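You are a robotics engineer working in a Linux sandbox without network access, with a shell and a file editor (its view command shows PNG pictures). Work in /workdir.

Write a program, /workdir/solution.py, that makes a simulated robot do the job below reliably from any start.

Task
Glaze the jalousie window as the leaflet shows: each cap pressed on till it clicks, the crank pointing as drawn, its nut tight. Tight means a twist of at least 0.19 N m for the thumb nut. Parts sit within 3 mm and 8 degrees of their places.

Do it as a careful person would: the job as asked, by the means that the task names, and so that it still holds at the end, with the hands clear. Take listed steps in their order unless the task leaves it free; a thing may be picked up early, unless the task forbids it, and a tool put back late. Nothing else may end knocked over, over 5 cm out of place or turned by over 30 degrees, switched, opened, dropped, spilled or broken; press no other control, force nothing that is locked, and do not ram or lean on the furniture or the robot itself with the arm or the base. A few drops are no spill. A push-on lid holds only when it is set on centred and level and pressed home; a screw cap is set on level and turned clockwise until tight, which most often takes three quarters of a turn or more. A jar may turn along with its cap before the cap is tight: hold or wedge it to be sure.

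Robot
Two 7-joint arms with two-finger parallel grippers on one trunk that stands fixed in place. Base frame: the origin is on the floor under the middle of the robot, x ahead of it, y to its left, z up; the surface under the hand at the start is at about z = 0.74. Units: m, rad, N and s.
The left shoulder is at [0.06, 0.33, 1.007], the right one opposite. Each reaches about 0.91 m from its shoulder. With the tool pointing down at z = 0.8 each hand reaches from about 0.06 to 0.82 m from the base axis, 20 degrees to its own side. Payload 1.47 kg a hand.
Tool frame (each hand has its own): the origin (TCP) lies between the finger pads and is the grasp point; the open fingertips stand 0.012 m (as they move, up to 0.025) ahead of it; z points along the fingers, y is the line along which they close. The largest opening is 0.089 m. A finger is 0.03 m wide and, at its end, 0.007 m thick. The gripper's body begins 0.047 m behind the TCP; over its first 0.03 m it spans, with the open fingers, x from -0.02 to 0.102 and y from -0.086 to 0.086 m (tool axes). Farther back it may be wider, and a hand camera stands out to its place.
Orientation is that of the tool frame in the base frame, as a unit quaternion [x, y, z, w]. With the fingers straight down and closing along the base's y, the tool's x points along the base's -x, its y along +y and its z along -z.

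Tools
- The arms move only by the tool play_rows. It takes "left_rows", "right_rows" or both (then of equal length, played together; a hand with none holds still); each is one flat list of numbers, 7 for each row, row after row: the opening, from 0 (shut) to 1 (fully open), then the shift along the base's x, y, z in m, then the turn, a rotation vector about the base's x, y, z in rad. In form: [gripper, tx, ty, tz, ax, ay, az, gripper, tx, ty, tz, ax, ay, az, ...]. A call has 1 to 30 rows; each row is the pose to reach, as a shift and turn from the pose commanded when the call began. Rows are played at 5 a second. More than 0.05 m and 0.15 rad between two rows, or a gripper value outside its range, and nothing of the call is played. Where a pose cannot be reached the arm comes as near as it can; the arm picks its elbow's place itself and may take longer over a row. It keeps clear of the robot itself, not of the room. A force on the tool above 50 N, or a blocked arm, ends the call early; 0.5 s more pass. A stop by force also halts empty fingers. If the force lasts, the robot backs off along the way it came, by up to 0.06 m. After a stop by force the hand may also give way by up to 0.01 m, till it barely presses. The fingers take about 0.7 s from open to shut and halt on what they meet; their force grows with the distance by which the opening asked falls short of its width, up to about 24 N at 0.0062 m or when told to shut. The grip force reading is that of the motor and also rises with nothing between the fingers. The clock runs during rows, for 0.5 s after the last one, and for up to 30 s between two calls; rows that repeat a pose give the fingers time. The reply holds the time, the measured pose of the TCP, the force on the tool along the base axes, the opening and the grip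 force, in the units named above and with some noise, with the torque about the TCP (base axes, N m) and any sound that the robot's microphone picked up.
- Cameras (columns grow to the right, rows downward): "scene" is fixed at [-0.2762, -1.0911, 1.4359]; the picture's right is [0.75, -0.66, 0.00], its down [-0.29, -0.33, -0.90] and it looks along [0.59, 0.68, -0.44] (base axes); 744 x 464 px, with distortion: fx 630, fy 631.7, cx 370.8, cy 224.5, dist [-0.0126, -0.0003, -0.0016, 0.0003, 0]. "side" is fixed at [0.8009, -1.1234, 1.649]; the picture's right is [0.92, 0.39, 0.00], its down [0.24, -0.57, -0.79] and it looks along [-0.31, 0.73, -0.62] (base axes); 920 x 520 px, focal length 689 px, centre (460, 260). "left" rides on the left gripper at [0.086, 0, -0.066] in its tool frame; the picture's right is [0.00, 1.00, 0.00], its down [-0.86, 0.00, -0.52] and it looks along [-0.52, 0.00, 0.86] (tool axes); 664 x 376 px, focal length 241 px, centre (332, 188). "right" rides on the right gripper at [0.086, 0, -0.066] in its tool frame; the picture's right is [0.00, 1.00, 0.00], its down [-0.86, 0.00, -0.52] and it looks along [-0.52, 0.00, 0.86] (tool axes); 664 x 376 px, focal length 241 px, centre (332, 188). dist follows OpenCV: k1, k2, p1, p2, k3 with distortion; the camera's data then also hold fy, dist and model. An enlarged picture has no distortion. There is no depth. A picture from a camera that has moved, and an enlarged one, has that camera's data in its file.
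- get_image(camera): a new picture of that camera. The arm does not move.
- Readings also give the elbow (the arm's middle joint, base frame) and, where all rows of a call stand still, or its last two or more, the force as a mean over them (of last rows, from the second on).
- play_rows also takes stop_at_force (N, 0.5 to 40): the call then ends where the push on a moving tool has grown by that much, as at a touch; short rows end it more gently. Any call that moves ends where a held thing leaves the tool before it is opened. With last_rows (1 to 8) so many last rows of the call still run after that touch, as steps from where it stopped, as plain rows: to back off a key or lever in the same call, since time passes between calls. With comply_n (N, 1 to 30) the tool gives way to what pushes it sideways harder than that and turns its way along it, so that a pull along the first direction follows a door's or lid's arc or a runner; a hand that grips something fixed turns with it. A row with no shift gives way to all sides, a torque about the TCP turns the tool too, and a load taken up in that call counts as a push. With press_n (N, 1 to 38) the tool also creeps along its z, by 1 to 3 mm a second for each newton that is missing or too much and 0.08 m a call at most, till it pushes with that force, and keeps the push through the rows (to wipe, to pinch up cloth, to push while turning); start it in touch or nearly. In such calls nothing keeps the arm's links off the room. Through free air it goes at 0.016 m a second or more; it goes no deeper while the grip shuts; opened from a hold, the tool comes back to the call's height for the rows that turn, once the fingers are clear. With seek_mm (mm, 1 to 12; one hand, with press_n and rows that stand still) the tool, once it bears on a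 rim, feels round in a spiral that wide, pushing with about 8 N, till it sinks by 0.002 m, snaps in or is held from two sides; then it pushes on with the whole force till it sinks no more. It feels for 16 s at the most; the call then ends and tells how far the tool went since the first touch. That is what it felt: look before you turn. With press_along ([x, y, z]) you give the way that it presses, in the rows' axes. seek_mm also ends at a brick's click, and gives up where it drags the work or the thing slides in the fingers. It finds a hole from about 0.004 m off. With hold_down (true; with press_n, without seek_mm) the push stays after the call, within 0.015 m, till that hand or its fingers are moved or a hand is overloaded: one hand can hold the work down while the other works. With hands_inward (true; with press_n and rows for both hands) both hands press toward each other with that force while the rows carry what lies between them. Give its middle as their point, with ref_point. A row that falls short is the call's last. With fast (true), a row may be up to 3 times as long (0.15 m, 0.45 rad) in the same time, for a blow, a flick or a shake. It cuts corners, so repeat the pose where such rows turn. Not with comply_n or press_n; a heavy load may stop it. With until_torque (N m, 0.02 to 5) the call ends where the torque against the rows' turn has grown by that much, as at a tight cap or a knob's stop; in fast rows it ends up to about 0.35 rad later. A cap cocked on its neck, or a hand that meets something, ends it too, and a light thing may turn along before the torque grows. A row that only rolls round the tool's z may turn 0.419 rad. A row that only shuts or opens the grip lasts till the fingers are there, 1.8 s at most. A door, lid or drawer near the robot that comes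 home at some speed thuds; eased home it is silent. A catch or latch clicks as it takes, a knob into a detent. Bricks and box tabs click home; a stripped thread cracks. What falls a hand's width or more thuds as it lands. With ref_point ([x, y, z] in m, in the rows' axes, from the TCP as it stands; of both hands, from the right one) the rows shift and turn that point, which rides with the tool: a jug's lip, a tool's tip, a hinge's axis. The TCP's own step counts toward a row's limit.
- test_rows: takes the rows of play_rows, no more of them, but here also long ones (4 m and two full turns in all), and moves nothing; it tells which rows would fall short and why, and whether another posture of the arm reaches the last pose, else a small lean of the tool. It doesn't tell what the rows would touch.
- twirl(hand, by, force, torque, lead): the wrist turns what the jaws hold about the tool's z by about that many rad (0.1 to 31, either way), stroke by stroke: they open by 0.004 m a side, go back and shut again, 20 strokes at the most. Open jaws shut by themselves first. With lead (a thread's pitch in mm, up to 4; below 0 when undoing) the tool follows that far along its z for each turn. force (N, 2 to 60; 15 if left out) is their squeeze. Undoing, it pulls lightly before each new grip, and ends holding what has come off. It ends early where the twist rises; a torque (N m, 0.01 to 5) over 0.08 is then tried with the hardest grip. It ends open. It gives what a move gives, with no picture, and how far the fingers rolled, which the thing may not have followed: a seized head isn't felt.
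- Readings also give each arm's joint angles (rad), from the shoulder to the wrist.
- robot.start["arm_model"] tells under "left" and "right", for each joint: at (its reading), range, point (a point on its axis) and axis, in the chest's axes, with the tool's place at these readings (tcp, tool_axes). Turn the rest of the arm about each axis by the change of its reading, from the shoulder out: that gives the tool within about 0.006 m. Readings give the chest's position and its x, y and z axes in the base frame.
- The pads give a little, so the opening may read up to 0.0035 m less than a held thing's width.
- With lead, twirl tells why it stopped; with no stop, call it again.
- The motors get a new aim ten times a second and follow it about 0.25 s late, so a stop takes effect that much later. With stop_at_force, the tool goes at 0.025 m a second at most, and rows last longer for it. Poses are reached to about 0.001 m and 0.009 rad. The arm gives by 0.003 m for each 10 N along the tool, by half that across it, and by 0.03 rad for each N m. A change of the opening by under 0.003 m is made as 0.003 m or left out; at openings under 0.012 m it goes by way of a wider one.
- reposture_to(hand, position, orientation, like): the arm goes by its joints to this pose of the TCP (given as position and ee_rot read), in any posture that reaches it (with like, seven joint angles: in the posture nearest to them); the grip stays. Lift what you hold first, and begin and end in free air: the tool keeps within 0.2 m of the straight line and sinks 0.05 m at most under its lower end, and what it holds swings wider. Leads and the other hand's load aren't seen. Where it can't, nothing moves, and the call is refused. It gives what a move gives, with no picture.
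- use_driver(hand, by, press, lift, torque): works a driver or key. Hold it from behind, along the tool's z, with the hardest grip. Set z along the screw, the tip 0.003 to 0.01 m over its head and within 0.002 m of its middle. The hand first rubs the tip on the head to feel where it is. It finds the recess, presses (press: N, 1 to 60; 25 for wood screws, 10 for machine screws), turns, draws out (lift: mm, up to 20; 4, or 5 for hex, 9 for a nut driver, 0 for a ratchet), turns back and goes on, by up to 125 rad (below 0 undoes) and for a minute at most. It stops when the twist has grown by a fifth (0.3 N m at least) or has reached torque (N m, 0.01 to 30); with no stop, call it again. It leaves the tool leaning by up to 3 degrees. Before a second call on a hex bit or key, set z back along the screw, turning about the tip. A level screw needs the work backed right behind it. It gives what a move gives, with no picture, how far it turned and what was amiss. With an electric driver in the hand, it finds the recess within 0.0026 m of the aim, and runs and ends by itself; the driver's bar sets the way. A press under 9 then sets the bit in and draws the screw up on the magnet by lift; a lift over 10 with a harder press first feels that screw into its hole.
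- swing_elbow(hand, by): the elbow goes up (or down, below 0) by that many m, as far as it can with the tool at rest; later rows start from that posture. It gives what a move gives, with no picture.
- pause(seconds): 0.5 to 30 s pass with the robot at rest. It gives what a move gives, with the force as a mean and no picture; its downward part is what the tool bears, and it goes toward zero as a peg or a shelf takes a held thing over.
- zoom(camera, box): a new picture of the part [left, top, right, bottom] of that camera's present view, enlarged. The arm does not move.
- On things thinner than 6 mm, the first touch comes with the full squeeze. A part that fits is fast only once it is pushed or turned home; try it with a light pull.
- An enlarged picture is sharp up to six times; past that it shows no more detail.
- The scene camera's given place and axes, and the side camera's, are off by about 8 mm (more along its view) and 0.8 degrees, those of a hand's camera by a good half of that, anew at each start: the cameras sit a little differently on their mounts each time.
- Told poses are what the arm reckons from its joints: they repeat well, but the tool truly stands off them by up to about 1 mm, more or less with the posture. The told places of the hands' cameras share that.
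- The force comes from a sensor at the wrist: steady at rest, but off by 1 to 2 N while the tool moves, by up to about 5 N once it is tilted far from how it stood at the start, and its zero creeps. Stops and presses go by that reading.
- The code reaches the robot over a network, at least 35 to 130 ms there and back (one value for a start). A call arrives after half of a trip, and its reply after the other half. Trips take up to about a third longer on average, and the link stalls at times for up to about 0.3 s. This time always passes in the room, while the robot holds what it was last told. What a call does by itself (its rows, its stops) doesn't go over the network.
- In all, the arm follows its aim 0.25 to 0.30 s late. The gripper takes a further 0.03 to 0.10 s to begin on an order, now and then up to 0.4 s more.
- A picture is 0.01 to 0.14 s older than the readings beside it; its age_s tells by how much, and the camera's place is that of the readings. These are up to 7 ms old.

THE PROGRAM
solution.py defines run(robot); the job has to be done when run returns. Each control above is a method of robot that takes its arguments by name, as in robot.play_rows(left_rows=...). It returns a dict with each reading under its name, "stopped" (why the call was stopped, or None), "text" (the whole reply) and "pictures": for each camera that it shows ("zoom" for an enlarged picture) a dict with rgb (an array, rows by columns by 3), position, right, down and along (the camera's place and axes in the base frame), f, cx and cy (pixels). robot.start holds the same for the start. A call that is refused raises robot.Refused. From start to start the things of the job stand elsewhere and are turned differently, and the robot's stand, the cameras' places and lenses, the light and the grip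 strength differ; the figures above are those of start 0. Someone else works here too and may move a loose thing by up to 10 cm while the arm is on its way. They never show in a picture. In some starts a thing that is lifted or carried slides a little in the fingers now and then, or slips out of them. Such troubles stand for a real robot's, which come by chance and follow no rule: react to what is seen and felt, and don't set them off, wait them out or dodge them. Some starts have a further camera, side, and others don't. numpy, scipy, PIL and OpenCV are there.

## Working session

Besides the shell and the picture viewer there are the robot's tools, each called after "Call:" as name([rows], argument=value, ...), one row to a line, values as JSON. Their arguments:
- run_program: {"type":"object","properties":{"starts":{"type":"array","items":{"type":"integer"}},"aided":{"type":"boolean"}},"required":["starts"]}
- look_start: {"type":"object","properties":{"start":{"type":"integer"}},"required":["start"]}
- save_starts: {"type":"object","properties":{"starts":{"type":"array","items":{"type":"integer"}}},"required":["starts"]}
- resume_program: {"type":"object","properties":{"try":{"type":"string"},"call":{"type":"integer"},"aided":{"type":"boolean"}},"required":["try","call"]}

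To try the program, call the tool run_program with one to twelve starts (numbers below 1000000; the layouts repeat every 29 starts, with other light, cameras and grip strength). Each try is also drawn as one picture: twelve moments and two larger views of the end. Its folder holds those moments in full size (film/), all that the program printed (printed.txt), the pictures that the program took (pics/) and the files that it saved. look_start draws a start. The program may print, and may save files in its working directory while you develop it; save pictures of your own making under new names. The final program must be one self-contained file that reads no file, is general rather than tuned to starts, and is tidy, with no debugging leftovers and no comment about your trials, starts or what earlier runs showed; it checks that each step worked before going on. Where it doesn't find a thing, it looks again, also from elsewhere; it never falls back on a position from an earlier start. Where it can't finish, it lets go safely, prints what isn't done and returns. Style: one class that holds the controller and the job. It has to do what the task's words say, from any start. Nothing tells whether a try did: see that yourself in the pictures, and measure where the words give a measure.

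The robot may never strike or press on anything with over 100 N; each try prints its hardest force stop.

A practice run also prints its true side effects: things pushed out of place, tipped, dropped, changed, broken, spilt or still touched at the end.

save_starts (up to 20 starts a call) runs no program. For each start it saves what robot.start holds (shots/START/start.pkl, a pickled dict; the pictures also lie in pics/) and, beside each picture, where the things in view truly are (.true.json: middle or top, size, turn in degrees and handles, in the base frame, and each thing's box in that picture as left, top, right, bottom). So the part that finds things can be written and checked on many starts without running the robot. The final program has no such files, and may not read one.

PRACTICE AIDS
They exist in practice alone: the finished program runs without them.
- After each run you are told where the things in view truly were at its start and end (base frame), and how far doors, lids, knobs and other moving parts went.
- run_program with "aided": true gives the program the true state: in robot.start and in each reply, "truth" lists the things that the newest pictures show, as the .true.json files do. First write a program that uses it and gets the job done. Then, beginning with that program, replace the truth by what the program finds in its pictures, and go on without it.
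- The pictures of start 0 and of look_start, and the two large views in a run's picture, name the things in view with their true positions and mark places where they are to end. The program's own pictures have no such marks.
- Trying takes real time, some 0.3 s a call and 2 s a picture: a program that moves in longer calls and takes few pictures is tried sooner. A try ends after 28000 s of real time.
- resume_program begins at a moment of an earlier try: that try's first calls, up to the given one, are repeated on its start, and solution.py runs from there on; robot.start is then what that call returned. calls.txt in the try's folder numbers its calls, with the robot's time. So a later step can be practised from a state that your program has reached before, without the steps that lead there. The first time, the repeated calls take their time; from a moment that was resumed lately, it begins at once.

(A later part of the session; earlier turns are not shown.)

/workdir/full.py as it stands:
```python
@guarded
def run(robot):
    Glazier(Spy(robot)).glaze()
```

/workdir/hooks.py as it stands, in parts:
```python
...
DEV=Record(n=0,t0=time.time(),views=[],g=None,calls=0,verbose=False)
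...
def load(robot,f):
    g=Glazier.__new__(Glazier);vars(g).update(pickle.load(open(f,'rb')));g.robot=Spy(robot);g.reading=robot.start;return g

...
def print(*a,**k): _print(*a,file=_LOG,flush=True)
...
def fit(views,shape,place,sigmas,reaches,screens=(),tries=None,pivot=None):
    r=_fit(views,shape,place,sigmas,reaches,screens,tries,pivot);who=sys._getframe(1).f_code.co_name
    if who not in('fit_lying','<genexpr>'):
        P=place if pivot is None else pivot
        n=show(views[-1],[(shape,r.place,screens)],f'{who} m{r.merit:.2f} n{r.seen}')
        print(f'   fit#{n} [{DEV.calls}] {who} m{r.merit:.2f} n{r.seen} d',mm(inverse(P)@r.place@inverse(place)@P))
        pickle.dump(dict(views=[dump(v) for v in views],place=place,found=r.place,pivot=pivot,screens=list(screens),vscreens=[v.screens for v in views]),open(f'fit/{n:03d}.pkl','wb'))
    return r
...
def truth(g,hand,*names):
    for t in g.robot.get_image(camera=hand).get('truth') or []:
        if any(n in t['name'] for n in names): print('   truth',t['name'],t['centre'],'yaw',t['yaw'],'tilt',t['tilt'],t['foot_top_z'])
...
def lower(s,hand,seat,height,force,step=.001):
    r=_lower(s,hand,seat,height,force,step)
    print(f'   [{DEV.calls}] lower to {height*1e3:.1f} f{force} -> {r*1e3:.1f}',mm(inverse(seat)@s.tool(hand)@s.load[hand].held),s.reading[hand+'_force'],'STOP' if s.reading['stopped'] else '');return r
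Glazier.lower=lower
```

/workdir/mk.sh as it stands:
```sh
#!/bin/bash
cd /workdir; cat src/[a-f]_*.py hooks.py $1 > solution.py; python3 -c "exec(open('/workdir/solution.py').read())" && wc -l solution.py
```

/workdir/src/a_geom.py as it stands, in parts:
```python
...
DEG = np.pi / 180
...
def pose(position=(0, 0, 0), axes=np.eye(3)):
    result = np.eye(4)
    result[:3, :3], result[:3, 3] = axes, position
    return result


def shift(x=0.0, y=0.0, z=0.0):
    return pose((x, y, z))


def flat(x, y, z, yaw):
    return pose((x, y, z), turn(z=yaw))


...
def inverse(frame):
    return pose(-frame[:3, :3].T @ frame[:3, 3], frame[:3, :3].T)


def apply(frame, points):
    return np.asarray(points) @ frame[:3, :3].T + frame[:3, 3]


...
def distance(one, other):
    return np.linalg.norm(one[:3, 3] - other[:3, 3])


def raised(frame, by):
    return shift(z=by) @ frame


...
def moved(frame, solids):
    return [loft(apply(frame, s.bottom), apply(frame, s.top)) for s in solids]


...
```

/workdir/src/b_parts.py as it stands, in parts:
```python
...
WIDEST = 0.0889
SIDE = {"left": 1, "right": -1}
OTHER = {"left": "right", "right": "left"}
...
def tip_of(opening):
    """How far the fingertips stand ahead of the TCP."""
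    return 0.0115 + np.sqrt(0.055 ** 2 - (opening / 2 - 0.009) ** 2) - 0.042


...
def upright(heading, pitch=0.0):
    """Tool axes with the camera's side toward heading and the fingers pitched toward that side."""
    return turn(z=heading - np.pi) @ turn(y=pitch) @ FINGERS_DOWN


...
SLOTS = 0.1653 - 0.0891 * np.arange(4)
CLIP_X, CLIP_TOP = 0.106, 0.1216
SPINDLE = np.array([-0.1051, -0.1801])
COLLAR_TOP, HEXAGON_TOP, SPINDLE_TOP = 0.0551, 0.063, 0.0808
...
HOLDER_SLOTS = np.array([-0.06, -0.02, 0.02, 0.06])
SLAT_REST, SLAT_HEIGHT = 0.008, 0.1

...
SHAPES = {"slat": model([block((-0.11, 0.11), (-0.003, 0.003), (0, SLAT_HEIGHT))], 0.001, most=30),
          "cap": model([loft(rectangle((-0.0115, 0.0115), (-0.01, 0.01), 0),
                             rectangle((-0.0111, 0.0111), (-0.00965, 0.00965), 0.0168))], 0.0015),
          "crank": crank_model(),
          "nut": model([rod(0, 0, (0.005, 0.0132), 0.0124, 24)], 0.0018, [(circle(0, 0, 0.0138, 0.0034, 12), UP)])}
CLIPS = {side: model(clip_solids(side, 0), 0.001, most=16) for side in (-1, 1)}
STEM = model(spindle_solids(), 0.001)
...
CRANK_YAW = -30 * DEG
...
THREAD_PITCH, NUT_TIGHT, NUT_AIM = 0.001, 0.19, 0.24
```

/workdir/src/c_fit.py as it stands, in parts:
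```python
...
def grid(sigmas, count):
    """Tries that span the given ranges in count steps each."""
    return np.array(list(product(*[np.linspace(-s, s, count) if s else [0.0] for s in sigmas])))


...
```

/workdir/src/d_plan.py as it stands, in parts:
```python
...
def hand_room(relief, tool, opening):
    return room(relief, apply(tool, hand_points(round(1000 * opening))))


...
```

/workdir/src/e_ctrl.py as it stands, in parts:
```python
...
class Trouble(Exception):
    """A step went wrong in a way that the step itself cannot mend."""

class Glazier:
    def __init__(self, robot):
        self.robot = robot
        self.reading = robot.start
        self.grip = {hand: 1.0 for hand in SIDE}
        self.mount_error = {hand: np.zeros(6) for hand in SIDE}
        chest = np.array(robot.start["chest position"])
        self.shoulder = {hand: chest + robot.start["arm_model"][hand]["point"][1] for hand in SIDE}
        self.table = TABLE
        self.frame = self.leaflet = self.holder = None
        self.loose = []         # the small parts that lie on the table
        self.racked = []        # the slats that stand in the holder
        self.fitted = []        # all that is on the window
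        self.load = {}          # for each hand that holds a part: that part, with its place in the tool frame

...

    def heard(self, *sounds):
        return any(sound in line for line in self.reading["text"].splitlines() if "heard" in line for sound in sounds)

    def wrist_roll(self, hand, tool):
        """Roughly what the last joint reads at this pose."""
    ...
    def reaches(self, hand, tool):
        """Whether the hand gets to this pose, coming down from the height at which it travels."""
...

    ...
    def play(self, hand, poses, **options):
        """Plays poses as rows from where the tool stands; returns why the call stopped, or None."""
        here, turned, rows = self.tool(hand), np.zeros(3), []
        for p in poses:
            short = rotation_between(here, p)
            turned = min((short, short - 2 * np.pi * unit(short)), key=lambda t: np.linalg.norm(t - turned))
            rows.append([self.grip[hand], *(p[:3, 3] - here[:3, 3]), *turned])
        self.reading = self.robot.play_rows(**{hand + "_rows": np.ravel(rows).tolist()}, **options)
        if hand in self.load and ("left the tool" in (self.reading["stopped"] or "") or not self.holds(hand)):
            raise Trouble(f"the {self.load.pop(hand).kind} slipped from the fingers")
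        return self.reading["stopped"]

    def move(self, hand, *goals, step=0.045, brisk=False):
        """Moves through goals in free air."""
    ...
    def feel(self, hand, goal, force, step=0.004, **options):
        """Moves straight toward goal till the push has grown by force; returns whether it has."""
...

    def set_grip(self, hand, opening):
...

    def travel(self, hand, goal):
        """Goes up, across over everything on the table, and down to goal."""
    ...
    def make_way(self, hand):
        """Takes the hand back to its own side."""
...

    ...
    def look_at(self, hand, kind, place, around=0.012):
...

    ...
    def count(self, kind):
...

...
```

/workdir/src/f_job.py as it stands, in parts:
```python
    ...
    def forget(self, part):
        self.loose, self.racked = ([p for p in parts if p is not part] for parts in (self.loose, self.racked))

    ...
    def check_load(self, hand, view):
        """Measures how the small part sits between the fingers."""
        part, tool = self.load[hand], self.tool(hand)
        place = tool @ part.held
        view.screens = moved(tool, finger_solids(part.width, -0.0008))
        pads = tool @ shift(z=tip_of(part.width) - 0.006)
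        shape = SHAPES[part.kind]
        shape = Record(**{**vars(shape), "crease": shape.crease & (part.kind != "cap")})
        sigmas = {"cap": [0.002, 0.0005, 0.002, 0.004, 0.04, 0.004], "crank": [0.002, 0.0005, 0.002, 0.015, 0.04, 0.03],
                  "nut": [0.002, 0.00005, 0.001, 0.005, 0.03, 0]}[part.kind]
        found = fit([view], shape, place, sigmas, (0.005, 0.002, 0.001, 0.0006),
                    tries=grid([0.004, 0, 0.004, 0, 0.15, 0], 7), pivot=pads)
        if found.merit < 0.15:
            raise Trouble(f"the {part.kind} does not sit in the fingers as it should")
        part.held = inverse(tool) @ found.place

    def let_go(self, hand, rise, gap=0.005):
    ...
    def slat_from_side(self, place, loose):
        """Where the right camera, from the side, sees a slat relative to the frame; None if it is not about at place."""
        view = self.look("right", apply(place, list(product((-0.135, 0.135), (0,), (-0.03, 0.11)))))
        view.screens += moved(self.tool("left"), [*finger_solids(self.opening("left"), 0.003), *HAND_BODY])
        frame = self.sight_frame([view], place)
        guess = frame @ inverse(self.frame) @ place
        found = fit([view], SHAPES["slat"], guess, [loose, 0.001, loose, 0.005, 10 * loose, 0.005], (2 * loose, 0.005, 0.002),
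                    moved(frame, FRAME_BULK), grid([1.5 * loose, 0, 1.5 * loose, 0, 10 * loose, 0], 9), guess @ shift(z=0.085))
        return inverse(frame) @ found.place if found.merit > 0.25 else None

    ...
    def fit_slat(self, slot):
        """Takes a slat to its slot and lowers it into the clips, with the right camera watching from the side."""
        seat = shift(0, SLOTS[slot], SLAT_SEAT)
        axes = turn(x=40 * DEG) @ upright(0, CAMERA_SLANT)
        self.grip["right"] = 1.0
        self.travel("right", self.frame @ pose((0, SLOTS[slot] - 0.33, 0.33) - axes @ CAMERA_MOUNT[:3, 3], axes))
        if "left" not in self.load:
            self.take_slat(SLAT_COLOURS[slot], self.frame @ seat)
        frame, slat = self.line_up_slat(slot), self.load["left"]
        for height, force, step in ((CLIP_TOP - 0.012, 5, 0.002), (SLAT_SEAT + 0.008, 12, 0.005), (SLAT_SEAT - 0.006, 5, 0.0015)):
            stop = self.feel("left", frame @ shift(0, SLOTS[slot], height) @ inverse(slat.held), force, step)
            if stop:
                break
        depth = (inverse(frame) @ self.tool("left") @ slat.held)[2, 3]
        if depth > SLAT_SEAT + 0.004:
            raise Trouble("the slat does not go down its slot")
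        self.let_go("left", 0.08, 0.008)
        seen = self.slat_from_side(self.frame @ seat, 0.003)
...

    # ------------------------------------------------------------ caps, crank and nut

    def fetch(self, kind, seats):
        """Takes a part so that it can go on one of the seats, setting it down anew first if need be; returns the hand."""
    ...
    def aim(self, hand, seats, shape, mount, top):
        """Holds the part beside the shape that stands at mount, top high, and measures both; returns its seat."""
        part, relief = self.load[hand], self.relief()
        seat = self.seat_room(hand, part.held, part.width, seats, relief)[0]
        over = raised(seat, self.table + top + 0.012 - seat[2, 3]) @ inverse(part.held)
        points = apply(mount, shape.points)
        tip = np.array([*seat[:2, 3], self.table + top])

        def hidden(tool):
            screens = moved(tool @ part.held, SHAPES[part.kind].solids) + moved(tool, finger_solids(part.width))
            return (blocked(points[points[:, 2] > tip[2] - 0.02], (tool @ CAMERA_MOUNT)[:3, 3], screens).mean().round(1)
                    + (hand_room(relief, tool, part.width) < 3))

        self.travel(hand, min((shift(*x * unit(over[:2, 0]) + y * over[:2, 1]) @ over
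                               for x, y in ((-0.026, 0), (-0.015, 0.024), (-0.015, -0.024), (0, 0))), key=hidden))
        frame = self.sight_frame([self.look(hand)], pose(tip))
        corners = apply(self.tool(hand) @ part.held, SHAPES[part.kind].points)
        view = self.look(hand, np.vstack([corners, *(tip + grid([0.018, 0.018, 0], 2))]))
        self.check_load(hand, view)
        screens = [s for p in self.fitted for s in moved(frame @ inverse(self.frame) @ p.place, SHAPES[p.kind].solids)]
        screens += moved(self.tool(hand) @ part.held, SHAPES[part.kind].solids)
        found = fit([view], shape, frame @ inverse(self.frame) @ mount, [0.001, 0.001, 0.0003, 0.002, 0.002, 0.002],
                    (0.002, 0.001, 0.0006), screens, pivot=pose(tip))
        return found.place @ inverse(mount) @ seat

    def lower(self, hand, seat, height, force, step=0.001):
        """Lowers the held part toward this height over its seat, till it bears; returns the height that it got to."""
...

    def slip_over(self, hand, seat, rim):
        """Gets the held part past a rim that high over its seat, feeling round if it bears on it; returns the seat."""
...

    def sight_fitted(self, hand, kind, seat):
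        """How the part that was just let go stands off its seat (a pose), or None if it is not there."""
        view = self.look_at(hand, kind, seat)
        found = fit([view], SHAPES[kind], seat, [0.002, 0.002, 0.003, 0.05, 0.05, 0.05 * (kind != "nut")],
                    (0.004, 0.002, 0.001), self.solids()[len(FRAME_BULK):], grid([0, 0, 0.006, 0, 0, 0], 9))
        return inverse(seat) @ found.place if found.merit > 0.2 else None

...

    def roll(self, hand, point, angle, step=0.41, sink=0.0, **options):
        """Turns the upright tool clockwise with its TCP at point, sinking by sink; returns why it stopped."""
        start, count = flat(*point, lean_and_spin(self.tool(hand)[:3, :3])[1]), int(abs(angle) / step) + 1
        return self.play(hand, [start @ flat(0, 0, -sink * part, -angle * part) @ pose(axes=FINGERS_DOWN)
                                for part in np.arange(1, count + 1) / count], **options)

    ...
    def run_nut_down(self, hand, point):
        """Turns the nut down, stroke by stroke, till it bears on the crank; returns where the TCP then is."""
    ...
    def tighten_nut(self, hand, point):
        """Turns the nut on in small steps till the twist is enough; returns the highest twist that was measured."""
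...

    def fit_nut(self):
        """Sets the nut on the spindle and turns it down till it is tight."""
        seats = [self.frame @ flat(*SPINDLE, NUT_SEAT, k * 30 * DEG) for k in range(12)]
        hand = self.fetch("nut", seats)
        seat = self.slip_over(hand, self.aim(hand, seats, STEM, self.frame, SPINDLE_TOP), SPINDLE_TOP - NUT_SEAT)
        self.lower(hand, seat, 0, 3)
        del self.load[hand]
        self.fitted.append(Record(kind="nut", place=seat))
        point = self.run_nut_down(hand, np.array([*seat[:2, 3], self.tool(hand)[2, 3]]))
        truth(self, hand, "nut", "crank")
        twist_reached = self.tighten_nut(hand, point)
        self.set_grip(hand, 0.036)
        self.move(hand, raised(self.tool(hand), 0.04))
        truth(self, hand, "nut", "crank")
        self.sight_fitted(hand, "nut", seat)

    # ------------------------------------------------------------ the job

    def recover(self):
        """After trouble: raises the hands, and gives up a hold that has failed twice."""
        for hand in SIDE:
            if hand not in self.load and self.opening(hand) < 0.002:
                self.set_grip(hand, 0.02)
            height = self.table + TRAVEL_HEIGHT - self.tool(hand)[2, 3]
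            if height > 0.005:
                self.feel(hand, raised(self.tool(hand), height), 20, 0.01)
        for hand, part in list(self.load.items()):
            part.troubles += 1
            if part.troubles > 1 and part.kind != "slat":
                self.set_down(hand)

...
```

```bash
cd /workdir; python3 - <<'E'
def sub(f,a,b,n=1):
    s=open(f).read(); assert s.count(a)>=1,(f,a); open(f,'w').write(s.replace(a,b) if n==0 else s.replace(a,b,n))
F='src/f_job.py';C='src/e_ctrl.py'
sub(C,'''class Glazier:''','''class Slip(Trouble):
    """A part has left the fingers."""


class Glazier:''')
sub(C,'''        self.load = {}  ''','''        self.clicks = 0         # how many clicks the microphone has picked up
        self.load = {}  ''')
sub(C,'''    def heard(self, *sounds):
        return any(sound in line for line in self.reading["text"].splitlines() if "heard" in line for sound in sounds)

''','')
sub(C,'''        if hand in self.load and ("left''','''        self.clicks += any(line.startswith("heard") and "snap" in line for line in self.reading["text"].splitlines())
        if hand in self.load and ("left''')
sub(C,'raise Trouble(f"the {self.load.pop(hand).kind} slipped','raise Slip(f"the {self.load.pop(hand).kind} slipped')
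sub(F,'''        self.grip["right"] = 1.0
        self.travel("right", self.frame''','''        if self.tool("left")[1, 3] < (self.frame @ seat)[1, 3] - 0.01:
            self.make_way("left")
        self.grip["right"] = 1.0
        self.travel("right", self.frame''')
s=open(F).read()
i=s.index('        for height, force, step in ((CLIP_TOP');j=s.index('    # ------------------------------------------------------------ caps')
s=s[:i]+'''        self.feel_in(frame @ seat, slat)
        self.load.pop("left", None)
        self.fitted.append(Record(kind="slat", place=self.frame @ seat, offset=slat.offset))
        self.set_grip("left", 0.022)
        self.move("left", raised(self.tool("left"), 0.08))
        self.slat_from_side(self.frame @ seat, 0.003)

    def feel_in(self, seat, slat):
        """Lowers the slat into the clips' mouths and on down their channels, till it stands."""
        mouth = CLIP_TOP - SLAT_SEAT
        try:
            for height, force, step in ((mouth - 0.012, 5, 0.002), (0.008, 12, 0.005), (-0.006, 5, 0.0015)):
                if self.lower("left", seat, height, force, step) > max(height + 0.003, 0.004):
                    raise Trouble("the slat does not go down its slot")
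        except Slip:
            if (self.tool("left") @ slat.held)[2, 3] > seat[2, 3] + mouth:
                raise

'''+s[j:]
s=s.replace('''return inverse(frame) @ found.place if found.merit > 0.25 else None''','''return inverse(frame) @ found.place if found.merit > 0.2 else None''')
s=s.replace('''        return found.place @ inverse(mount) @ seat
''','''        if found.merit < 0.15:
            raise Trouble(f"the place for the {part.kind} does not look as it should")
        return found.place @ inverse(mount) @ seat
''')
i=s.index('    def sight_fitted(');j=s.index('    def roll(')
s=s[:i]+'''    def fitted_at(self, kind, place):
        return next((part for part in self.fitted if part.kind == kind and distance(part.place, place) < 0.01), None)

    def leave(self, hand, place, **notes):
        """Lets go of the held part on the window and takes the hand off it."""
        part = self.load.pop(hand)
        self.fitted.append(Record(kind=part.kind, place=place, hand=hand, tool=self.tool(hand), **notes))
        self.set_grip(hand, part.width + 0.01)
        self.move(hand, raised(self.tool(hand), 0.035))
        return self.fitted[-1]

    def confirm(self, part):
        """Looks whether a part is on the window where it was left; returns its place."""
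        hand, over = part.hand, raised(part.tool, 0.035)
        if distance(self.tool(hand), over) > 0.005:
            self.make_way(OTHER[hand])
            self.travel(hand, over)
        view = self.look_at(hand, part.kind, part.place)
        screens = [s for p in self.fitted if p is not part and p.kind != "slat" for s in moved(p.place, SHAPES[p.kind].solids)]
        found = fit([view], SHAPES[part.kind], part.place, [0.002, 0.002, 0.004, 0.05, 0.08, 0.05 * (part.kind != "nut")],
                    (0.005, 0.002, 0.001), screens, grid([0.002, 0.002, 0.006, 0, 0.1 * (part.kind == "crank"), 0], 5))
        if found.merit < 0.22:
            self.forget(part)
            raise Trouble(f"the {part.kind} is not where it was put")
        return found.place

    def press_home(self, cap):
        """Presses a cap down with the tips of the shut fingers."""
        hand, relief = cap.hand, self.relief(cap)
        top = apply(cap.place, (0, 0, CAP_HEIGHT))
        for pitch, heading in product(np.arange(0, 41, 10) * DEG, np.array([0, 45, -45, 90, -90]) * DEG):
            axes = upright(heading, pitch)
            tool = pose(top - axes @ (-0.013 * (pitch > 0), 0, tip_of(0)), axes)
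            if self.reaches(hand, tool) and hand_room(relief, raised(tool, 0.002), 0) >= 2:
                self.grip[hand] = 0.0
                self.travel(hand, raised(tool, 0.01))
                self.feel(hand, raised(tool, -0.025), 26, 0.0012)
                self.move(hand, raised(self.tool(hand), 0.03))
                self.set_grip(hand, 0.03)
                return

    def fit_cap(self, side, slot):
        """Sets a cap on its clip and presses it till it clicks."""
        mount = self.frame @ shift(0, SLOTS[slot])
        place = mount @ shift(side * CLIP_X, 0, CAP_SEAT)
        cap = self.fitted_at("cap", place)
        if cap is None:
            seats = [place, place @ flat(0, 0, 0, np.pi)]
            hand = self.fetch("cap", seats)
            seat = self.aim(hand, seats, CLIPS[side], mount, CLIP_TOP)
            clicks = self.clicks
            self.lower(hand, self.slip_over(hand, seat, CLIP_TOP - CAP_SEAT), -0.018, 15)
            cap = self.leave(hand, place, clicks_before=clicks)
        self.confirm(cap)
        if self.clicks == cap.clicks_before:
            self.press_home(cap)
            self.confirm(cap)
        if self.clicks == cap.clicks_before:
            raise Trouble("the cap has not clicked")

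    def fit_crank(self):
        """Sets the crank on the spindle's hexagon, pointing as drawn."""
        place = self.frame @ flat(*SPINDLE, CRANK_SEAT, CRANK_YAW)
        crank = self.fitted_at("crank", place)
        if crank is None:
            hand = self.fetch("crank", [place])
            seat = self.slip_over(hand, self.aim(hand, [place], STEM, self.frame, SPINDLE_TOP), SPINDLE_TOP - CRANK_SEAT)
            self.lower(hand, seat, HEXAGON_TOP - CRANK_SEAT + 0.002, 3, 0.003)
            if self.lower(hand, seat, -0.005, 5) > 0.003:
                self.play(hand, [self.tool(hand)] * 5, press_n=10, seek_mm=2, press_along=[0, 0, -1])
                if self.lower(hand, seat, -0.005, 5) > 0.003:
                    raise Trouble("the crank does not go down on the hexagon")
            crank = self.leave(hand, place)
        self.confirm(crank)

'''+s[j:]
i=s.index('    def fit_nut(');j=s.index('    # ------------------------------------------------------------ the job')
s=s[:i]+'''    def fit_nut(self):
        """Sets the nut on the spindle and turns it down till it is tight."""
        seats = [self.frame @ flat(*SPINDLE, NUT_SEAT, k * 30 * DEG) for k in range(12)]
        nut = self.fitted_at("nut", seats[0])
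        if nut is None:
            hand = self.fetch("nut", seats)
            seat = self.slip_over(hand, self.aim(hand, seats, STEM, self.frame, SPINDLE_TOP), SPINDLE_TOP - NUT_SEAT)
            self.lower(hand, seat, 0, 3)
            del self.load[hand]
            nut = Record(kind="nut", place=seat, hand=hand, tool=self.tool(hand))
            self.fitted.append(nut)
        else:
            hand, self.grip[nut.hand] = nut.hand, 0.036 / WIDEST
            self.confirm(nut)
            self.feel(hand, nut.tool, 4)
        point = self.run_nut_down(hand, np.array([*nut.place[:2, 3], self.tool(hand)[2, 3]]))
        truth(self, hand, "nut", "crank")
        twist_reached = self.tighten_nut(hand, point)
        self.set_grip(hand, 0.036)
        nut.tool = self.tool(hand)
        self.move(hand, raised(nut.tool, 0.035))
        truth(self, hand, "nut", "crank")
        if self.confirm(nut)[2, 3] > nut.place[2, 3] + 0.004 or twist_reached < NUT_TIGHT + 0.015:
            raise Trouble(f"the nut is not tight, at {twist_reached:.2f} N m")

'''+s[j:]
s=s.replace('''        self.loose, self.racked = ([p for p in parts if p is not part] for parts in (self.loose, self.racked))''','''        for parts in (self.loose, self.racked, self.fitted):
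            parts[:] = [p for p in parts if p is not part]''')
s=s.replace('''        for hand, part in list(self.load.items()):
            part.troubles''','''        for hand in sorted(set(SIDE) - set(self.load), key=lambda h: -SIDE[h] * self.tool(h)[1, 3]):
            if SIDE[hand] * (self.tool(hand)[1, 3] - self.tool(OTHER[hand])[1, 3]) < 0.3:
                self.make_way(hand)
        for hand, part in list(self.load.items()):
            part.troubles''')
open(F,'w').write(s)
sub('src/b_parts.py','SLAT_SEAT, CAP_SEAT, NUT_SEAT = 0.014, 0.114, 0.068','SLAT_SEAT, CAP_SEAT, CRANK_SEAT, NUT_SEAT = 0.014, 0.114, 0.0565, 0.0688')
sub('src/b_parts.py','SLAT_REST, SLAT_HEIGHT = 0.008, 0.1','SLAT_REST, SLAT_HEIGHT, CAP_HEIGHT = 0.008, 0.1, 0.0168')
sub('src/b_parts.py','(-0.00965, 0.00965), 0.0168))','(-0.00965, 0.00965), CAP_HEIGHT))')
sub('hooks.py',"    print(f'   [{DEV.calls}] lower","    if s.load[hand].kind!='slat' or height<0 or r>height+.002: print(f'   [{DEV.calls}] lower")
E
./mk.sh full.py
```

```text
1527 solution.py
```

Call:
run_program(starts=[0,2,3,4,5,6], aided=true)

```text
start 0: the program ran to its end; ended at 121 s after 104 calls; force stops 0; side effects: jl slat1 is still touched; picture: runs/018_start0/film.png
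truly, at the start (base frame, m): green slat middle [0.49, 0.353, 0.798], turned -105.0 degrees; green slat middle [0.47, 0.276, 0.798], turned -105.0 degrees; frosted slat middle [0.501, 0.392, 0.798], turned -105.0 degrees; frosted slat middle [0.48, 0.315, 0.798], turned -105.0 degrees; window crank middle [0.346, -0.29, 0.757], turned -8.0 degrees; clip cap middle [0.43, -0.058, 0.748], turned -169.0 degrees; clip cap middle [0.469, 0.018, 0.748], turned 69.0 degrees; clip cap middle [0.664, -0.385, 0.748], turned 147.0 degrees; clip cap middle [0.573, -0.29, 0.748], turned 19.0 degrees; clip cap middle [0.378, -0.396, 0.748], turned -85.0 degrees; clip cap middle [0.525, -0.263, 0.748], turned -26.0 degrees; clip cap middle [0.518, -0.022, 0.748], turned -7.0 degrees; clip cap middle [0.642, -0.029, 0.748], turned -114.0 degrees; thumb nut middle [0.545, -0.528, 0.747], turned -17.0 degrees; slat holder middle [0.485, 0.334, 0.76], turned -105.0 degrees
truly, at the end (base frame, m): green slat middle [0.49, 0.353, 0.798], turned -105.0 degrees; green slat middle [0.466, 0.16, 0.9], turned -90.0 degrees; frosted slat middle [0.501, 0.392, 0.798], turned -105.0 degrees; frosted slat middle [0.48, 0.315, 0.798], turned -105.0 degrees; window crank middle [0.346, -0.29, 0.757], turned -8.0 degrees; clip cap middle [0.431, -0.344, 0.748], turned 82.0 degrees; clip cap middle [0.47, -0.286, 0.748], turned -90.0 degrees; clip cap middle [0.664, -0.385, 0.748], turned 147.0 degrees; clip cap middle [0.573, -0.29, 0.748], turned 19.0 degrees; clip cap middle [0.378, -0.396, 0.748], turned -85.0 degrees; clip cap middle [0.525, -0.263, 0.748], turned -26.0 degrees; clip cap middle [0.427, -0.323, 0.75], turned 96.0 degrees; clip cap middle [0.642, -0.029, 0.748], turned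 -114.0 degrees; thumb nut middle [0.545, -0.528, 0.747], turned -17.0 degrees; slat holder middle [0.485, 0.334, 0.76], turned -105.0 degrees; leaflet middle [0.783, 0.003, 0.873], turned -94.0 degrees
^^^^^^^^^^^^^^^^^
  File "solution.py", line 1189, in feel_in
    if self.lower("left", seat, height, force, step) > max(height + 0.003, 0.004):
       ^^^^^^^^^^^^^^^^^^^^^^^^^^^^^^^^^^^^^^^^^^^^^^^^^^^^^^^^^^^^^^^^^^^^^^^^^^
TypeError: '>' not supported between instances of 'NoneType' and 'float'

real 113

start 2: the program ran to its end; ended at 84 s after 62 calls; force stops 5, the hardest at 50 N; side effects: none; picture: runs/018_start2/film.png
truly, at the start (base frame, m): green slat middle [0.427, 0.565, 0.798], turned -77.0 degrees; green slat middle [0.444, 0.487, 0.798], turned -77.0 degrees; frosted slat middle [0.418, 0.604, 0.798], turned -77.0 degrees; frosted slat middle [0.435, 0.526, 0.798], turned -77.0 degrees; window crank middle [0.52, 0.115, 0.757], turned -124.0 degrees; clip cap middle [0.411, 0.031, 0.748], turned -140.0 degrees; clip cap middle [0.673, -0.326, 0.748], turned 95.0 degrees; clip cap middle [0.462, -0.128, 0.748], turned -104.0 degrees; clip cap middle [0.3, 0.0, 0.748], turned 101.0 degrees; clip cap middle [0.322, -0.272, 0.748], turned 56.0 degrees; clip cap middle [0.576, -0.328, 0.748], turned -94.0 degrees; clip cap middle [0.517, 0.034, 0.748], turned -66.0 degrees; clip cap middle [0.399, -0.107, 0.748], turned -116.0 degrees; thumb nut middle [0.622, -0.06, 0.747], turned 12.0 degrees; slat holder middle [0.431, 0.546, 0.76], turned -77.0 degrees
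truly, at the end (base frame, m): green slat middle [0.427, 0.565, 0.798], turned -77.0 degrees; green slat middle [0.444, 0.487, 0.798], turned -77.0 degrees; frosted slat middle [0.418, 0.604, 0.798], turned -77.0 degrees; frosted slat middle [0.435, 0.526, 0.798], turned -77.0 degrees; window crank middle [0.52, 0.115, 0.757], turned -124.0 degrees; clip cap middle [0.411, 0.031, 0.748], turned -140.0 degrees; clip cap middle [0.673, -0.326, 0.748], turned 95.0 degrees; clip cap middle [0.462, -0.128, 0.748], turned -104.0 degrees; clip cap middle [0.3, 0.0, 0.748], turned 101.0 degrees; clip cap middle [0.322, -0.272, 0.748], turned 56.0 degrees; clip cap middle [0.576, -0.328, 0.748], turned -94.0 degrees; clip cap middle [0.517, 0.034, 0.748], turned -66.0 degrees; clip cap middle [0.399, -0.107, 0.748], turned -116.0 degrees; thumb nut middle [0.622, -0.06, 0.747], turned 12.0 degrees; slat holder middle [0.431, 0.546, 0.76], turned -77.0 degrees
real 70

start 3: the program ran to its end; ended at 151 s after 116 calls; force stops 0; side effects: jl slat1 is still touched; picture: runs/018_start3/film.png
truly, at the start (base frame, m): green slat middle [0.529, 0.464, 0.798], turned -97.0 degrees; green slat middle [0.519, 0.384, 0.798], turned -97.0 degrees; frosted slat middle [0.534, 0.503, 0.798], turned -97.0 degrees; frosted slat middle [0.524, 0.424, 0.798], turned -97.0 degrees; window crank middle [0.632, 0.106, 0.757], turned 38.0 degrees; clip cap middle [0.737, -0.049, 0.748], turned -58.0 degrees; clip cap middle [0.54, -0.167, 0.748], turned 18.0 degrees; clip cap middle [0.771, -0.097, 0.748], turned 126.0 degrees; clip cap middle [0.649, -0.209, 0.748], turned -11.0 degrees; clip cap middle [0.54, 0.029, 0.748], turned 117.0 degrees; clip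 cap middle [0.489, -0.012, 0.748], turned -52.0 degrees; clip cap middle [0.643, -0.051, 0.748], turned 18.0 degrees; clip cap middle [0.488, -0.208, 0.748], turned -143.0 degrees; thumb nut middle [0.579, -0.283, 0.747], turned 138.0 degrees; slat holder middle [0.526, 0.444, 0.76], turned -97.0 degrees
truly, at the end (base frame, m): green slat middle [0.529, 0.464, 0.798], turned -97.0 degrees; green slat middle [0.565, 0.261, 0.899], turned -90.0 degrees; frosted slat middle [0.534, 0.504, 0.798], turned -97.0 degrees; frosted slat middle [0.524, 0.424, 0.798], turned -97.0 degrees; window crank middle [0.466, -0.276, 0.757], turned 0.0 degrees; clip cap middle [0.737, -0.049, 0.748], turned -58.0 degrees; clip cap middle [0.54, -0.167, 0.748], turned 18.0 degrees; clip cap middle [0.771, -0.097, 0.748], turned 126.0 degrees; clip cap middle [0.649, -0.209, 0.748], turned -11.0 degrees; clip cap middle [0.601, -0.171, 0.748], turned 91.0 degrees; clip cap middle [0.465, -0.154, 0.748], turned 179.0 degrees; clip cap middle [0.43, -0.167, 0.748], turned -45.0 degrees; clip cap middle [0.486, -0.209, 0.748], turned -137.0 degrees; thumb nut middle [0.579, -0.283, 0.747], turned 138.0 degrees; slat holder middle [0.526, 0.444, 0.76], turned -97.0 degrees; leaflet middle [0.928, 0.129, 0.873], turned -85.0 degrees
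^^^^^^^^^^^^^^^^^
  File "solution.py", line 1189, in feel_in
    if self.lower("left", seat, height, force, step) > max(height + 0.003, 0.004):
       ^^^^^^^^^^^^^^^^^^^^^^^^^^^^^^^^^^^^^^^^^^^^^^^^^^^^^^^^^^^^^^^^^^^^^^^^^^
TypeError: '>' not supported between instances of 'NoneType' and 'float'

real 135

start 4: the program ran to its end; ended at 90 s after 79 calls; force stops 0; side effects: none; picture: runs/018_start4/film.png
truly, at the start (base frame, m): green slat middle [0.66, 0.47, 0.798], turned -93.0 degrees; green slat middle [0.656, 0.39, 0.798], turned -93.0 degrees; frosted slat middle [0.661, 0.51, 0.798], turned -93.0 degrees; frosted slat middle [0.658, 0.43, 0.798], turned -93.0 degrees; window crank middle [0.611, 0.045, 0.757], turned 28.0 degrees; clip cap middle [0.508, -0.305, 0.748], turned 171.0 degrees; clip cap middle [0.463, -0.381, 0.748], turned 136.0 degrees; clip cap middle [0.606, -0.18, 0.748], turned -83.0 degrees; clip cap middle [0.552, -0.081, 0.748], turned -101.0 degrees; clip cap middle [0.558, -0.239, 0.748], turned 145.0 degrees; clip cap middle [0.482, -0.172, 0.748], turned 81.0 degrees; clip cap middle [0.677, -0.358, 0.748], turned 73.0 degrees; clip cap middle [0.567, -0.468, 0.748], turned 87.0 degrees; thumb nut middle [0.666, -0.079, 0.747], turned 85.0 degrees
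truly, at the end (base frame, m): green slat middle [0.66, 0.47, 0.798], turned -93.0 degrees; green slat middle [0.656, 0.39, 0.798], turned -93.0 degrees; frosted slat middle [0.661, 0.51, 0.798], turned -93.0 degrees; frosted slat middle [0.658, 0.43, 0.798], turned -93.0 degrees; window crank middle [0.677, -0.2, 0.757], turned 0.0 degrees; clip cap middle [0.508, -0.305, 0.748], turned 171.0 degrees; clip cap middle [0.463, -0.381, 0.748], turned 136.0 degrees; clip cap middle [0.606, -0.18, 0.748], turned -83.0 degrees; clip cap middle [0.542, -0.172, 0.748], turned -90.0 degrees; clip cap middle [0.558, -0.239, 0.748], turned 145.0 degrees; clip cap middle [0.482, -0.172, 0.748], turned 81.0 degrees; clip cap middle [0.677, -0.358, 0.748], turned 73.0 degrees; clip cap middle [0.567, -0.468, 0.748], turned 87.0 degrees; thumb nut middle [0.666, -0.079, 0.747], turned 85.0 degrees; slat holder middle [0.659, 0.45, 0.76], turned -93.0 degrees
real 85

start 5: the program ran to its end; ended at 152 s after 122 calls; force stops 0; side effects: jl slat1 is still touched; picture: runs/018_start5/film.png
truly, at the start (base frame, m): green slat middle [0.554, 0.463, 0.798], turned -85.0 degrees; green slat middle [0.561, 0.383, 0.798], turned -85.0 degrees; frosted slat middle [0.551, 0.503, 0.798], turned -85.0 degrees; frosted slat middle [0.558, 0.423, 0.798], turned -85.0 degrees; window crank middle [0.718, -0.195, 0.757], turned -82.0 degrees; clip cap middle [0.495, 0.136, 0.748], turned -17.0 degrees; clip cap middle [0.478, -0.476, 0.748], turned -44.0 degrees; clip cap middle [0.726, -0.317, 0.748], turned 13.0 degrees; clip cap middle [0.493, -0.088, 0.748], turned 110.0 degrees; clip cap middle [0.451, -0.302, 0.748], turned 72.0 degrees; clip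 cap middle [0.598, -0.123, 0.748], turned 25.0 degrees; clip cap middle [0.46, -0.029, 0.748], turned 73.0 degrees; clip cap middle [0.771, -0.257, 0.748], turned -66.0 degrees; thumb nut middle [0.585, -0.247, 0.747], turned -56.0 degrees
truly, at the end (base frame, m): green slat middle [0.554, 0.463, 0.798], turned -85.0 degrees; green slat middle [0.516, 0.21, 0.9], turned -90.0 degrees; frosted slat middle [0.551, 0.503, 0.798], turned -85.0 degrees; frosted slat middle [0.558, 0.423, 0.798], turned -85.0 degrees; window crank middle [0.718, -0.195, 0.757], turned -82.0 degrees; clip cap middle [0.535, -0.221, 0.748], turned -90.0 degrees; clip cap middle [0.478, -0.476, 0.748], turned -44.0 degrees; clip cap middle [0.726, -0.317, 0.748], turned 13.0 degrees; clip cap middle [0.415, -0.221, 0.748], turned 90.0 degrees; clip cap middle [0.451, -0.302, 0.748], turned 72.0 degrees; clip cap middle [0.492, -0.266, 0.748], turned 116.0 degrees; clip cap middle [0.476, -0.22, 0.748], turned -90.0 degrees; clip cap middle [0.771, -0.257, 0.748], turned -66.0 degrees; thumb nut middle [0.585, -0.247, 0.747], turned -56.0 degrees; slat holder middle [0.556, 0.443, 0.76], turned -85.0 degrees; leaflet middle [0.904, 0.02, 0.873], turned -88.0 degrees
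^^^^^^^^^^^^^^^^^
  File "solution.py", line 1189, in feel_in
    if self.lower("left", seat, height, force, step) > max(height + 0.003, 0.004):
       ^^^^^^^^^^^^^^^^^^^^^^^^^^^^^^^^^^^^^^^^^^^^^^^^^^^^^^^^^^^^^^^^^^^^^^^^^^
TypeError: '>' not supported between instances of 'NoneType' and 'float'

real 131

start 6: the program ran to its end; ended at 125 s after 110 calls; force stops 0; side effects: jl slat1 is still touched; picture: runs/018_start6/film.png
truly, at the start (base frame, m): green slat middle [0.659, 0.412, 0.798], turned -90.0 degrees; green slat middle [0.659, 0.332, 0.798], turned -90.0 degrees; frosted slat middle [0.659, 0.452, 0.798], turned -90.0 degrees; frosted slat middle [0.659, 0.372, 0.798], turned -90.0 degrees; window crank middle [0.452, -0.218, 0.757], turned 65.0 degrees; clip cap middle [0.656, -0.036, 0.748], turned -32.0 degrees; clip cap middle [0.786, -0.052, 0.748], turned -145.0 degrees; clip cap middle [0.676, -0.318, 0.748], turned 118.0 degrees; clip cap middle [0.549, -0.059, 0.748], turned -111.0 degrees; clip cap middle [0.417, -0.336, 0.748], turned 146.0 degrees; clip cap middle [0.588, -0.207, 0.748], turned 168.0 degrees; clip cap middle [0.68, -0.193, 0.748], turned -92.0 degrees; clip cap middle [0.599, -0.113, 0.748], turned 36.0 degrees; thumb nut middle [0.74, -0.198, 0.747], turned 161.0 degrees
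truly, at the end (base frame, m): green slat middle [0.659, 0.412, 0.798], turned -90.0 degrees; green slat middle [0.566, 0.211, 0.899], turned -90.0 degrees; frosted slat middle [0.659, 0.452, 0.798], turned -90.0 degrees; frosted slat middle [0.659, 0.372, 0.798], turned -90.0 degrees; window crank middle [0.452, -0.218, 0.757], turned 65.0 degrees; clip cap middle [0.51, -0.265, 0.748], turned 90.0 degrees; clip cap middle [0.786, -0.052, 0.748], turned -145.0 degrees; clip cap middle [0.676, -0.318, 0.748], turned 118.0 degrees; clip cap middle [0.571, -0.25, 0.748], turned -60.0 degrees; clip cap middle [0.417, -0.336, 0.748], turned 146.0 degrees; clip cap middle [0.588, -0.207, 0.748], turned 168.0 degrees; clip cap middle [0.68, -0.193, 0.748], turned -92.0 degrees; clip cap middle [0.526, -0.22, 0.748], turned 90.0 degrees; thumb nut middle [0.74, -0.198, 0.747], turned 161.0 degrees; slat holder middle [0.659, 0.392, 0.76], turned -90.0 degrees; leaflet middle [0.947, -0.026, 0.873], turned -94.0 degrees
^^^^^^^^^^^^^^^^^
  File "solution.py", line 1189, in feel_in
    if self.lower("left", seat, height, force, step) > max(height + 0.003, 0.004):
       ^^^^^^^^^^^^^^^^^^^^^^^^^^^^^^^^^^^^^^^^^^^^^^^^^^^^^^^^^^^^^^^^^^^^^^^^^^
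TypeError: '>' not supported between instances of 'NoneType' and 'float'

real 108
```

```bash
cd /workdir; cat > sm <<'E'
#!/bin/bash
# summary of all logs of a run
for d in /workdir/runs/$1_*; do echo "### $(basename $d)  $(grep '^==' $d/log.txt | tail -1)"; grep -E '^[A-Za-z]|left the tool|thud|crack|50 N|^  twist' $d/log.txt | sed -e 's/; the commanded pose is now the measured one//' -e 's/  */ /g' | cut -c1-${W:-170}; done
E
chmod +x sm; ./sm 018
```

```text
### 018_start0  == clearing_the_frame: call 86 t=99 real=94
Traceback (most recent call last):
TypeError: '>' not supported between instances of 'NoneType' and 'float'
### 018_start2  == clearing_the_frame: call 61 t=80 real=68
 [51] t=45.4 play_rows {'fast': True} STOP stopped in row 12 (right hand): the force on the tool passed its limit at 50 N (the readings are from after the stop) []
clearing the frame: the right hand did not get through: stopped in row 12 (right hand): the force on the tool passed its limit at 50 N (the readings are from after the st
 [53] t=52.5 play_rows {'fast': True} STOP stopped in row 5 (right hand): the force on the tool passed its limit at 50 N (the readings are from after the stop) []
clearing the frame: the right hand did not get through: stopped in row 5 (right hand): the force on the tool passed its limit at 50 N (the readings are from after the sto
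clearing the frame: the right hand did not get through: out of reach
 [57] t=66.5 play_rows {'fast': True} STOP stopped in row 7 (right hand): the force on the tool passed its limit at 50 N (the readings are from after the stop) []
clearing the frame: the right hand did not get through: stopped in row 7 (right hand): the force on the tool passed its limit at 50 N (the readings are from after the sto
 [59] t=73.6 play_rows {'fast': True} STOP stopped in row 5 (right hand): the force on the tool passed its limit at 50 N (the readings are from after the stop) []
clearing the frame: the right hand did not get through: stopped in row 5 (right hand): the force on the tool passed its limit at 50 N (the readings are from after the sto
 [61] t=80.4 play_rows {'fast': True} STOP stopped in row 5 (right hand): the force on the tool passed its limit at 50 N (the readings are from after the stop) []
clearing the frame: the right hand did not get through: stopped in row 5 (right hand): the force on the tool passed its limit at 50 N (the readings are from after the sto
Not done: clearing the frame, slat 1, slat 2, slat 3, slat 4, far cap 1, far cap 2, far cap 3, far cap 4, near cap 1, near cap 2, near cap 3, near cap 4, the crank, the t
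### 018_start3  == clearing_the_frame: call 96 t=124 real=112
clearing the frame: the cap does not sit in the fingers as it should
 [97] t=127.0 play_rows {'fast': True} ['heard: thud']
Traceback (most recent call last):
TypeError: '>' not supported between instances of 'NoneType' and 'float'
### 018_start4  == clearing_the_frame: call 78 t=84 real=82
clearing the frame: a part in the frame is out of the fingers' reach
clearing the frame: a part in the frame is out of the fingers' reach
clearing the frame: a part in the frame is out of the fingers' reach
clearing the frame: a part in the frame is out of the fingers' reach
clearing the frame: a part in the frame is out of the fingers' reach
clearing the frame: a part in the frame is out of the fingers' reach
Not done: clearing the frame, slat 1, slat 2, slat 3, slat 4, far cap 1, far cap 2, far cap 3, far cap 4, near cap 1, near cap 2, near cap 3, near cap 4, the crank, the t
### 018_start5  == clearing_the_frame: call 103 t=128 real=111
clearing the frame: a cap is no longer where it lay
Traceback (most recent call last):
TypeError: '>' not supported between instances of 'NoneType' and 'float'
### 018_start6  == clearing_the_frame: call 90 t=99 real=86
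Traceback (most recent call last):
TypeError: '>' not supported between instances of 'NoneType' and 'float'
```

```bash
cd /workdir; python3 - <<'E'
s=open('hooks.py').read()
s=s.replace("else '');return r\nGlazier.lower","else '')\n    return r\nGlazier.lower")
open('hooks.py','w').write(s)
E
for s in 0 2 3; do echo "#### $s"; W=180 ./lg 018_start$s | grep -v -E 'sight_frame' | sed -n '/ take /,/== clear/p' | head -28; done
```

```text
#### 0
 take [44] cap at [430.1 -58.2 103.6] right cost 0.1 pitch 20 slide 0 w 20 open 34 head 104
 part#15 cap True m0.52 g0.86 n92 [430.9 -57.4 739.4 102.3]
 lifted t= 49.6 20.0 23.9 [0.2, 0.0, -0.2]
 fit#16 [54] check_load m0.63 n79 d [0.1 -0.4 -0.7 -0. 1.4 -0. ]
 [56] t=57.0 {f: 2.5} STOP row 7 force []
 take [58] cap at [468.4 18.4 -21.1] right cost 0.2 pitch 20 slide 0 w 20 open 34 head 159
 part#17 cap True m0.60 g0.85 n92 [469.3 18.5 739.4 -21.1]
 lifted t= 70.7 20.0 23.7 [-0.7, -0.3, -0.1]
 fit#18 [68] check_load m0.54 n79 d [-0.3 -0.7 -0.4 -0. 1.2 0. ]
 [70] t=78.7 {f: 2.5} STOP row 7 force []
 take [72] cap at [517.9 -22.2 85.4] right cost 1.8 pitch 20 slide 0 w 20 open 38 head 73
 part#19 cap True m0.54 g0.85 n92 [517.9 -21.9 739.3 82.9]
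 lifted t= 90.9 20.0 24.0 [-0.2, -0.6, 0.2]
 fit#20 [82] check_load m0.48 n79 d [0.6 -0.5 -1.8 0. 0.8 -0. ]
 [84] t=96.6 {f: 2.5} STOP row 3 force []
== clearing_the_frame: call 86 t=99 real=94
#### 2
 take [50] cap at [517.3 32.9 23.2] right cost 2.5 pitch 30 slide -4 w 23 open 37 head -67
 [51] t=45.4 {'fast': True} STOP stopped in row 12 (right hand): the force on the tool passed its limit at 50 N (the readings are from after the stop); the commanded pose is now th
clearing the frame: the right hand did not get through: stopped in row 12 (right hand): the force on the tool passed its limit at 50 N (the readings are from after the stop); the c
 take [52] cap at [517.3 32.9 23.2] right cost 2.5 pitch 30 slide -4 w 23 open 37 head -67
 [53] t=52.5 {'fast': True} STOP stopped in row 5 (right hand): the force on the tool passed its limit at 50 N (the readings are from after the stop); the commanded pose is now the
clearing the frame: the right hand did not get through: stopped in row 5 (right hand): the force on the tool passed its limit at 50 N (the readings are from after the stop); the co
 take [54] cap at [517.3 32.9 23.2] right cost 2.5 pitch 30 slide -4 w 23 open 37 head -67
clearing the frame: the right hand did not get through: out of reach
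 take [56] cap at [517.3 32.9 23.2] right cost 2.5 pitch 30 slide -4 w 23 open 37 head -67
 [57] t=66.5 {'fast': True} STOP stopped in row 7 (right hand): the force on the tool passed its limit at 50 N (the readings are from after the stop); the commanded pose is now the
clearing the frame: the right hand did not get through: stopped in row 7 (right hand): the force on the tool passed its limit at 50 N (the readings are from after the stop); the co
 take [58] cap at [517.3 32.9 23.2] right cost 2.5 pitch 30 slide -4 w 23 open 37 head -67
 [59] t=73.6 {'fast': True} STOP stopped in row 5 (right hand): the force on the tool passed its limit at 50 N (the readings are from after the stop); the commanded pose is now the
clearing the frame: the right hand did not get through: stopped in row 5 (right hand): the force on the tool passed its limit at 50 N (the readings are from after the stop); the co
 take [60] cap at [517.3 32.9 23.2] right cost 2.5 pitch 30 slide -4 w 23 open 37 head -67
 [61] t=80.4 {'fast': True} STOP stopped in row 5 (right hand): the force on the tool passed its limit at 50 N (the readings are from after the stop); the commanded pose is now the
clearing the frame: the right hand did not get through: stopped in row 5 (right hand): the force on the tool passed its limit at 50 N (the readings are from after the stop); the co
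== clearing_the_frame: call 61 t=80 real=68
#### 3
 take [44] crank at [608.1 86. 38. ] right cost 0.0 pitch 20 slide 0 w 24 open 38 head 38
 part#14 crank True m0.35 g0.95 n149 [608.9 87.1 738.4 38.6]
 lifted t= 50.2 24.5 28.1 [-0.1, 0.2, -0.5]
 fit#15 [54] check_load m0.42 n148 d [0.3 0.1 -1.3 0.2 -0.7 0.2]
 [56] t=57.6 {f: 2.5} STOP row 7 force []
 take [58] cap at [539.3 27.2 26.2] right cost 0.5 pitch 10 slide 0 w 20 open 34 head 26
 part#16 cap True m0.48 g0.75 n92 [539.8 27.7 738.3 26.9]
 lifted t= 71.4 20.1 27.7 [-0.3, -0.1, -0.4]
 fit#17 [68] check_load m0.62 n79 d [0.2 0.4 -0.9 0. 0. -0. ]
 [70] t=77.8 {f: 2.5} STOP row 8 force []
 take [72] cap at [643.2 -53.1 107.9] right cost 1.3 pitch 20 slide 0 w 23 open 37 head 18
 part#18 cap True m0.37 g0.81 n94 [642.7 -51.7 738.5 108.5]
 lifted t= 89.3 23.1 27.6 [-0.4, 0.4, -0.6]
 fit#19 [80] check_load m0.61 n79 d [1.4 0.3 -0.6 -0.1 -1. 0. ]
 [82] t=96.5 {f: 2.5} STOP row 6 force []
 take [84] cap at [488.7 -14.1 38.4] right cost 5.1 pitch 40 slide -4 w 23 open 43 head 152
 part#20 cap True m0.76 g0.98 n56 [489. -12.2 738.3 38.1]
 lifted t= 114.4 24.5 28.2 [-0.7, 0.1, 0.1]
 fit#21 [95] check_load m0.15 n56 d [0.4 -0. 0.9 -0. -0. 0. ]
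clearing the frame: the cap does not sit in the fingers as it should
== clearing_the_frame: call 96 t=124 real=112
```

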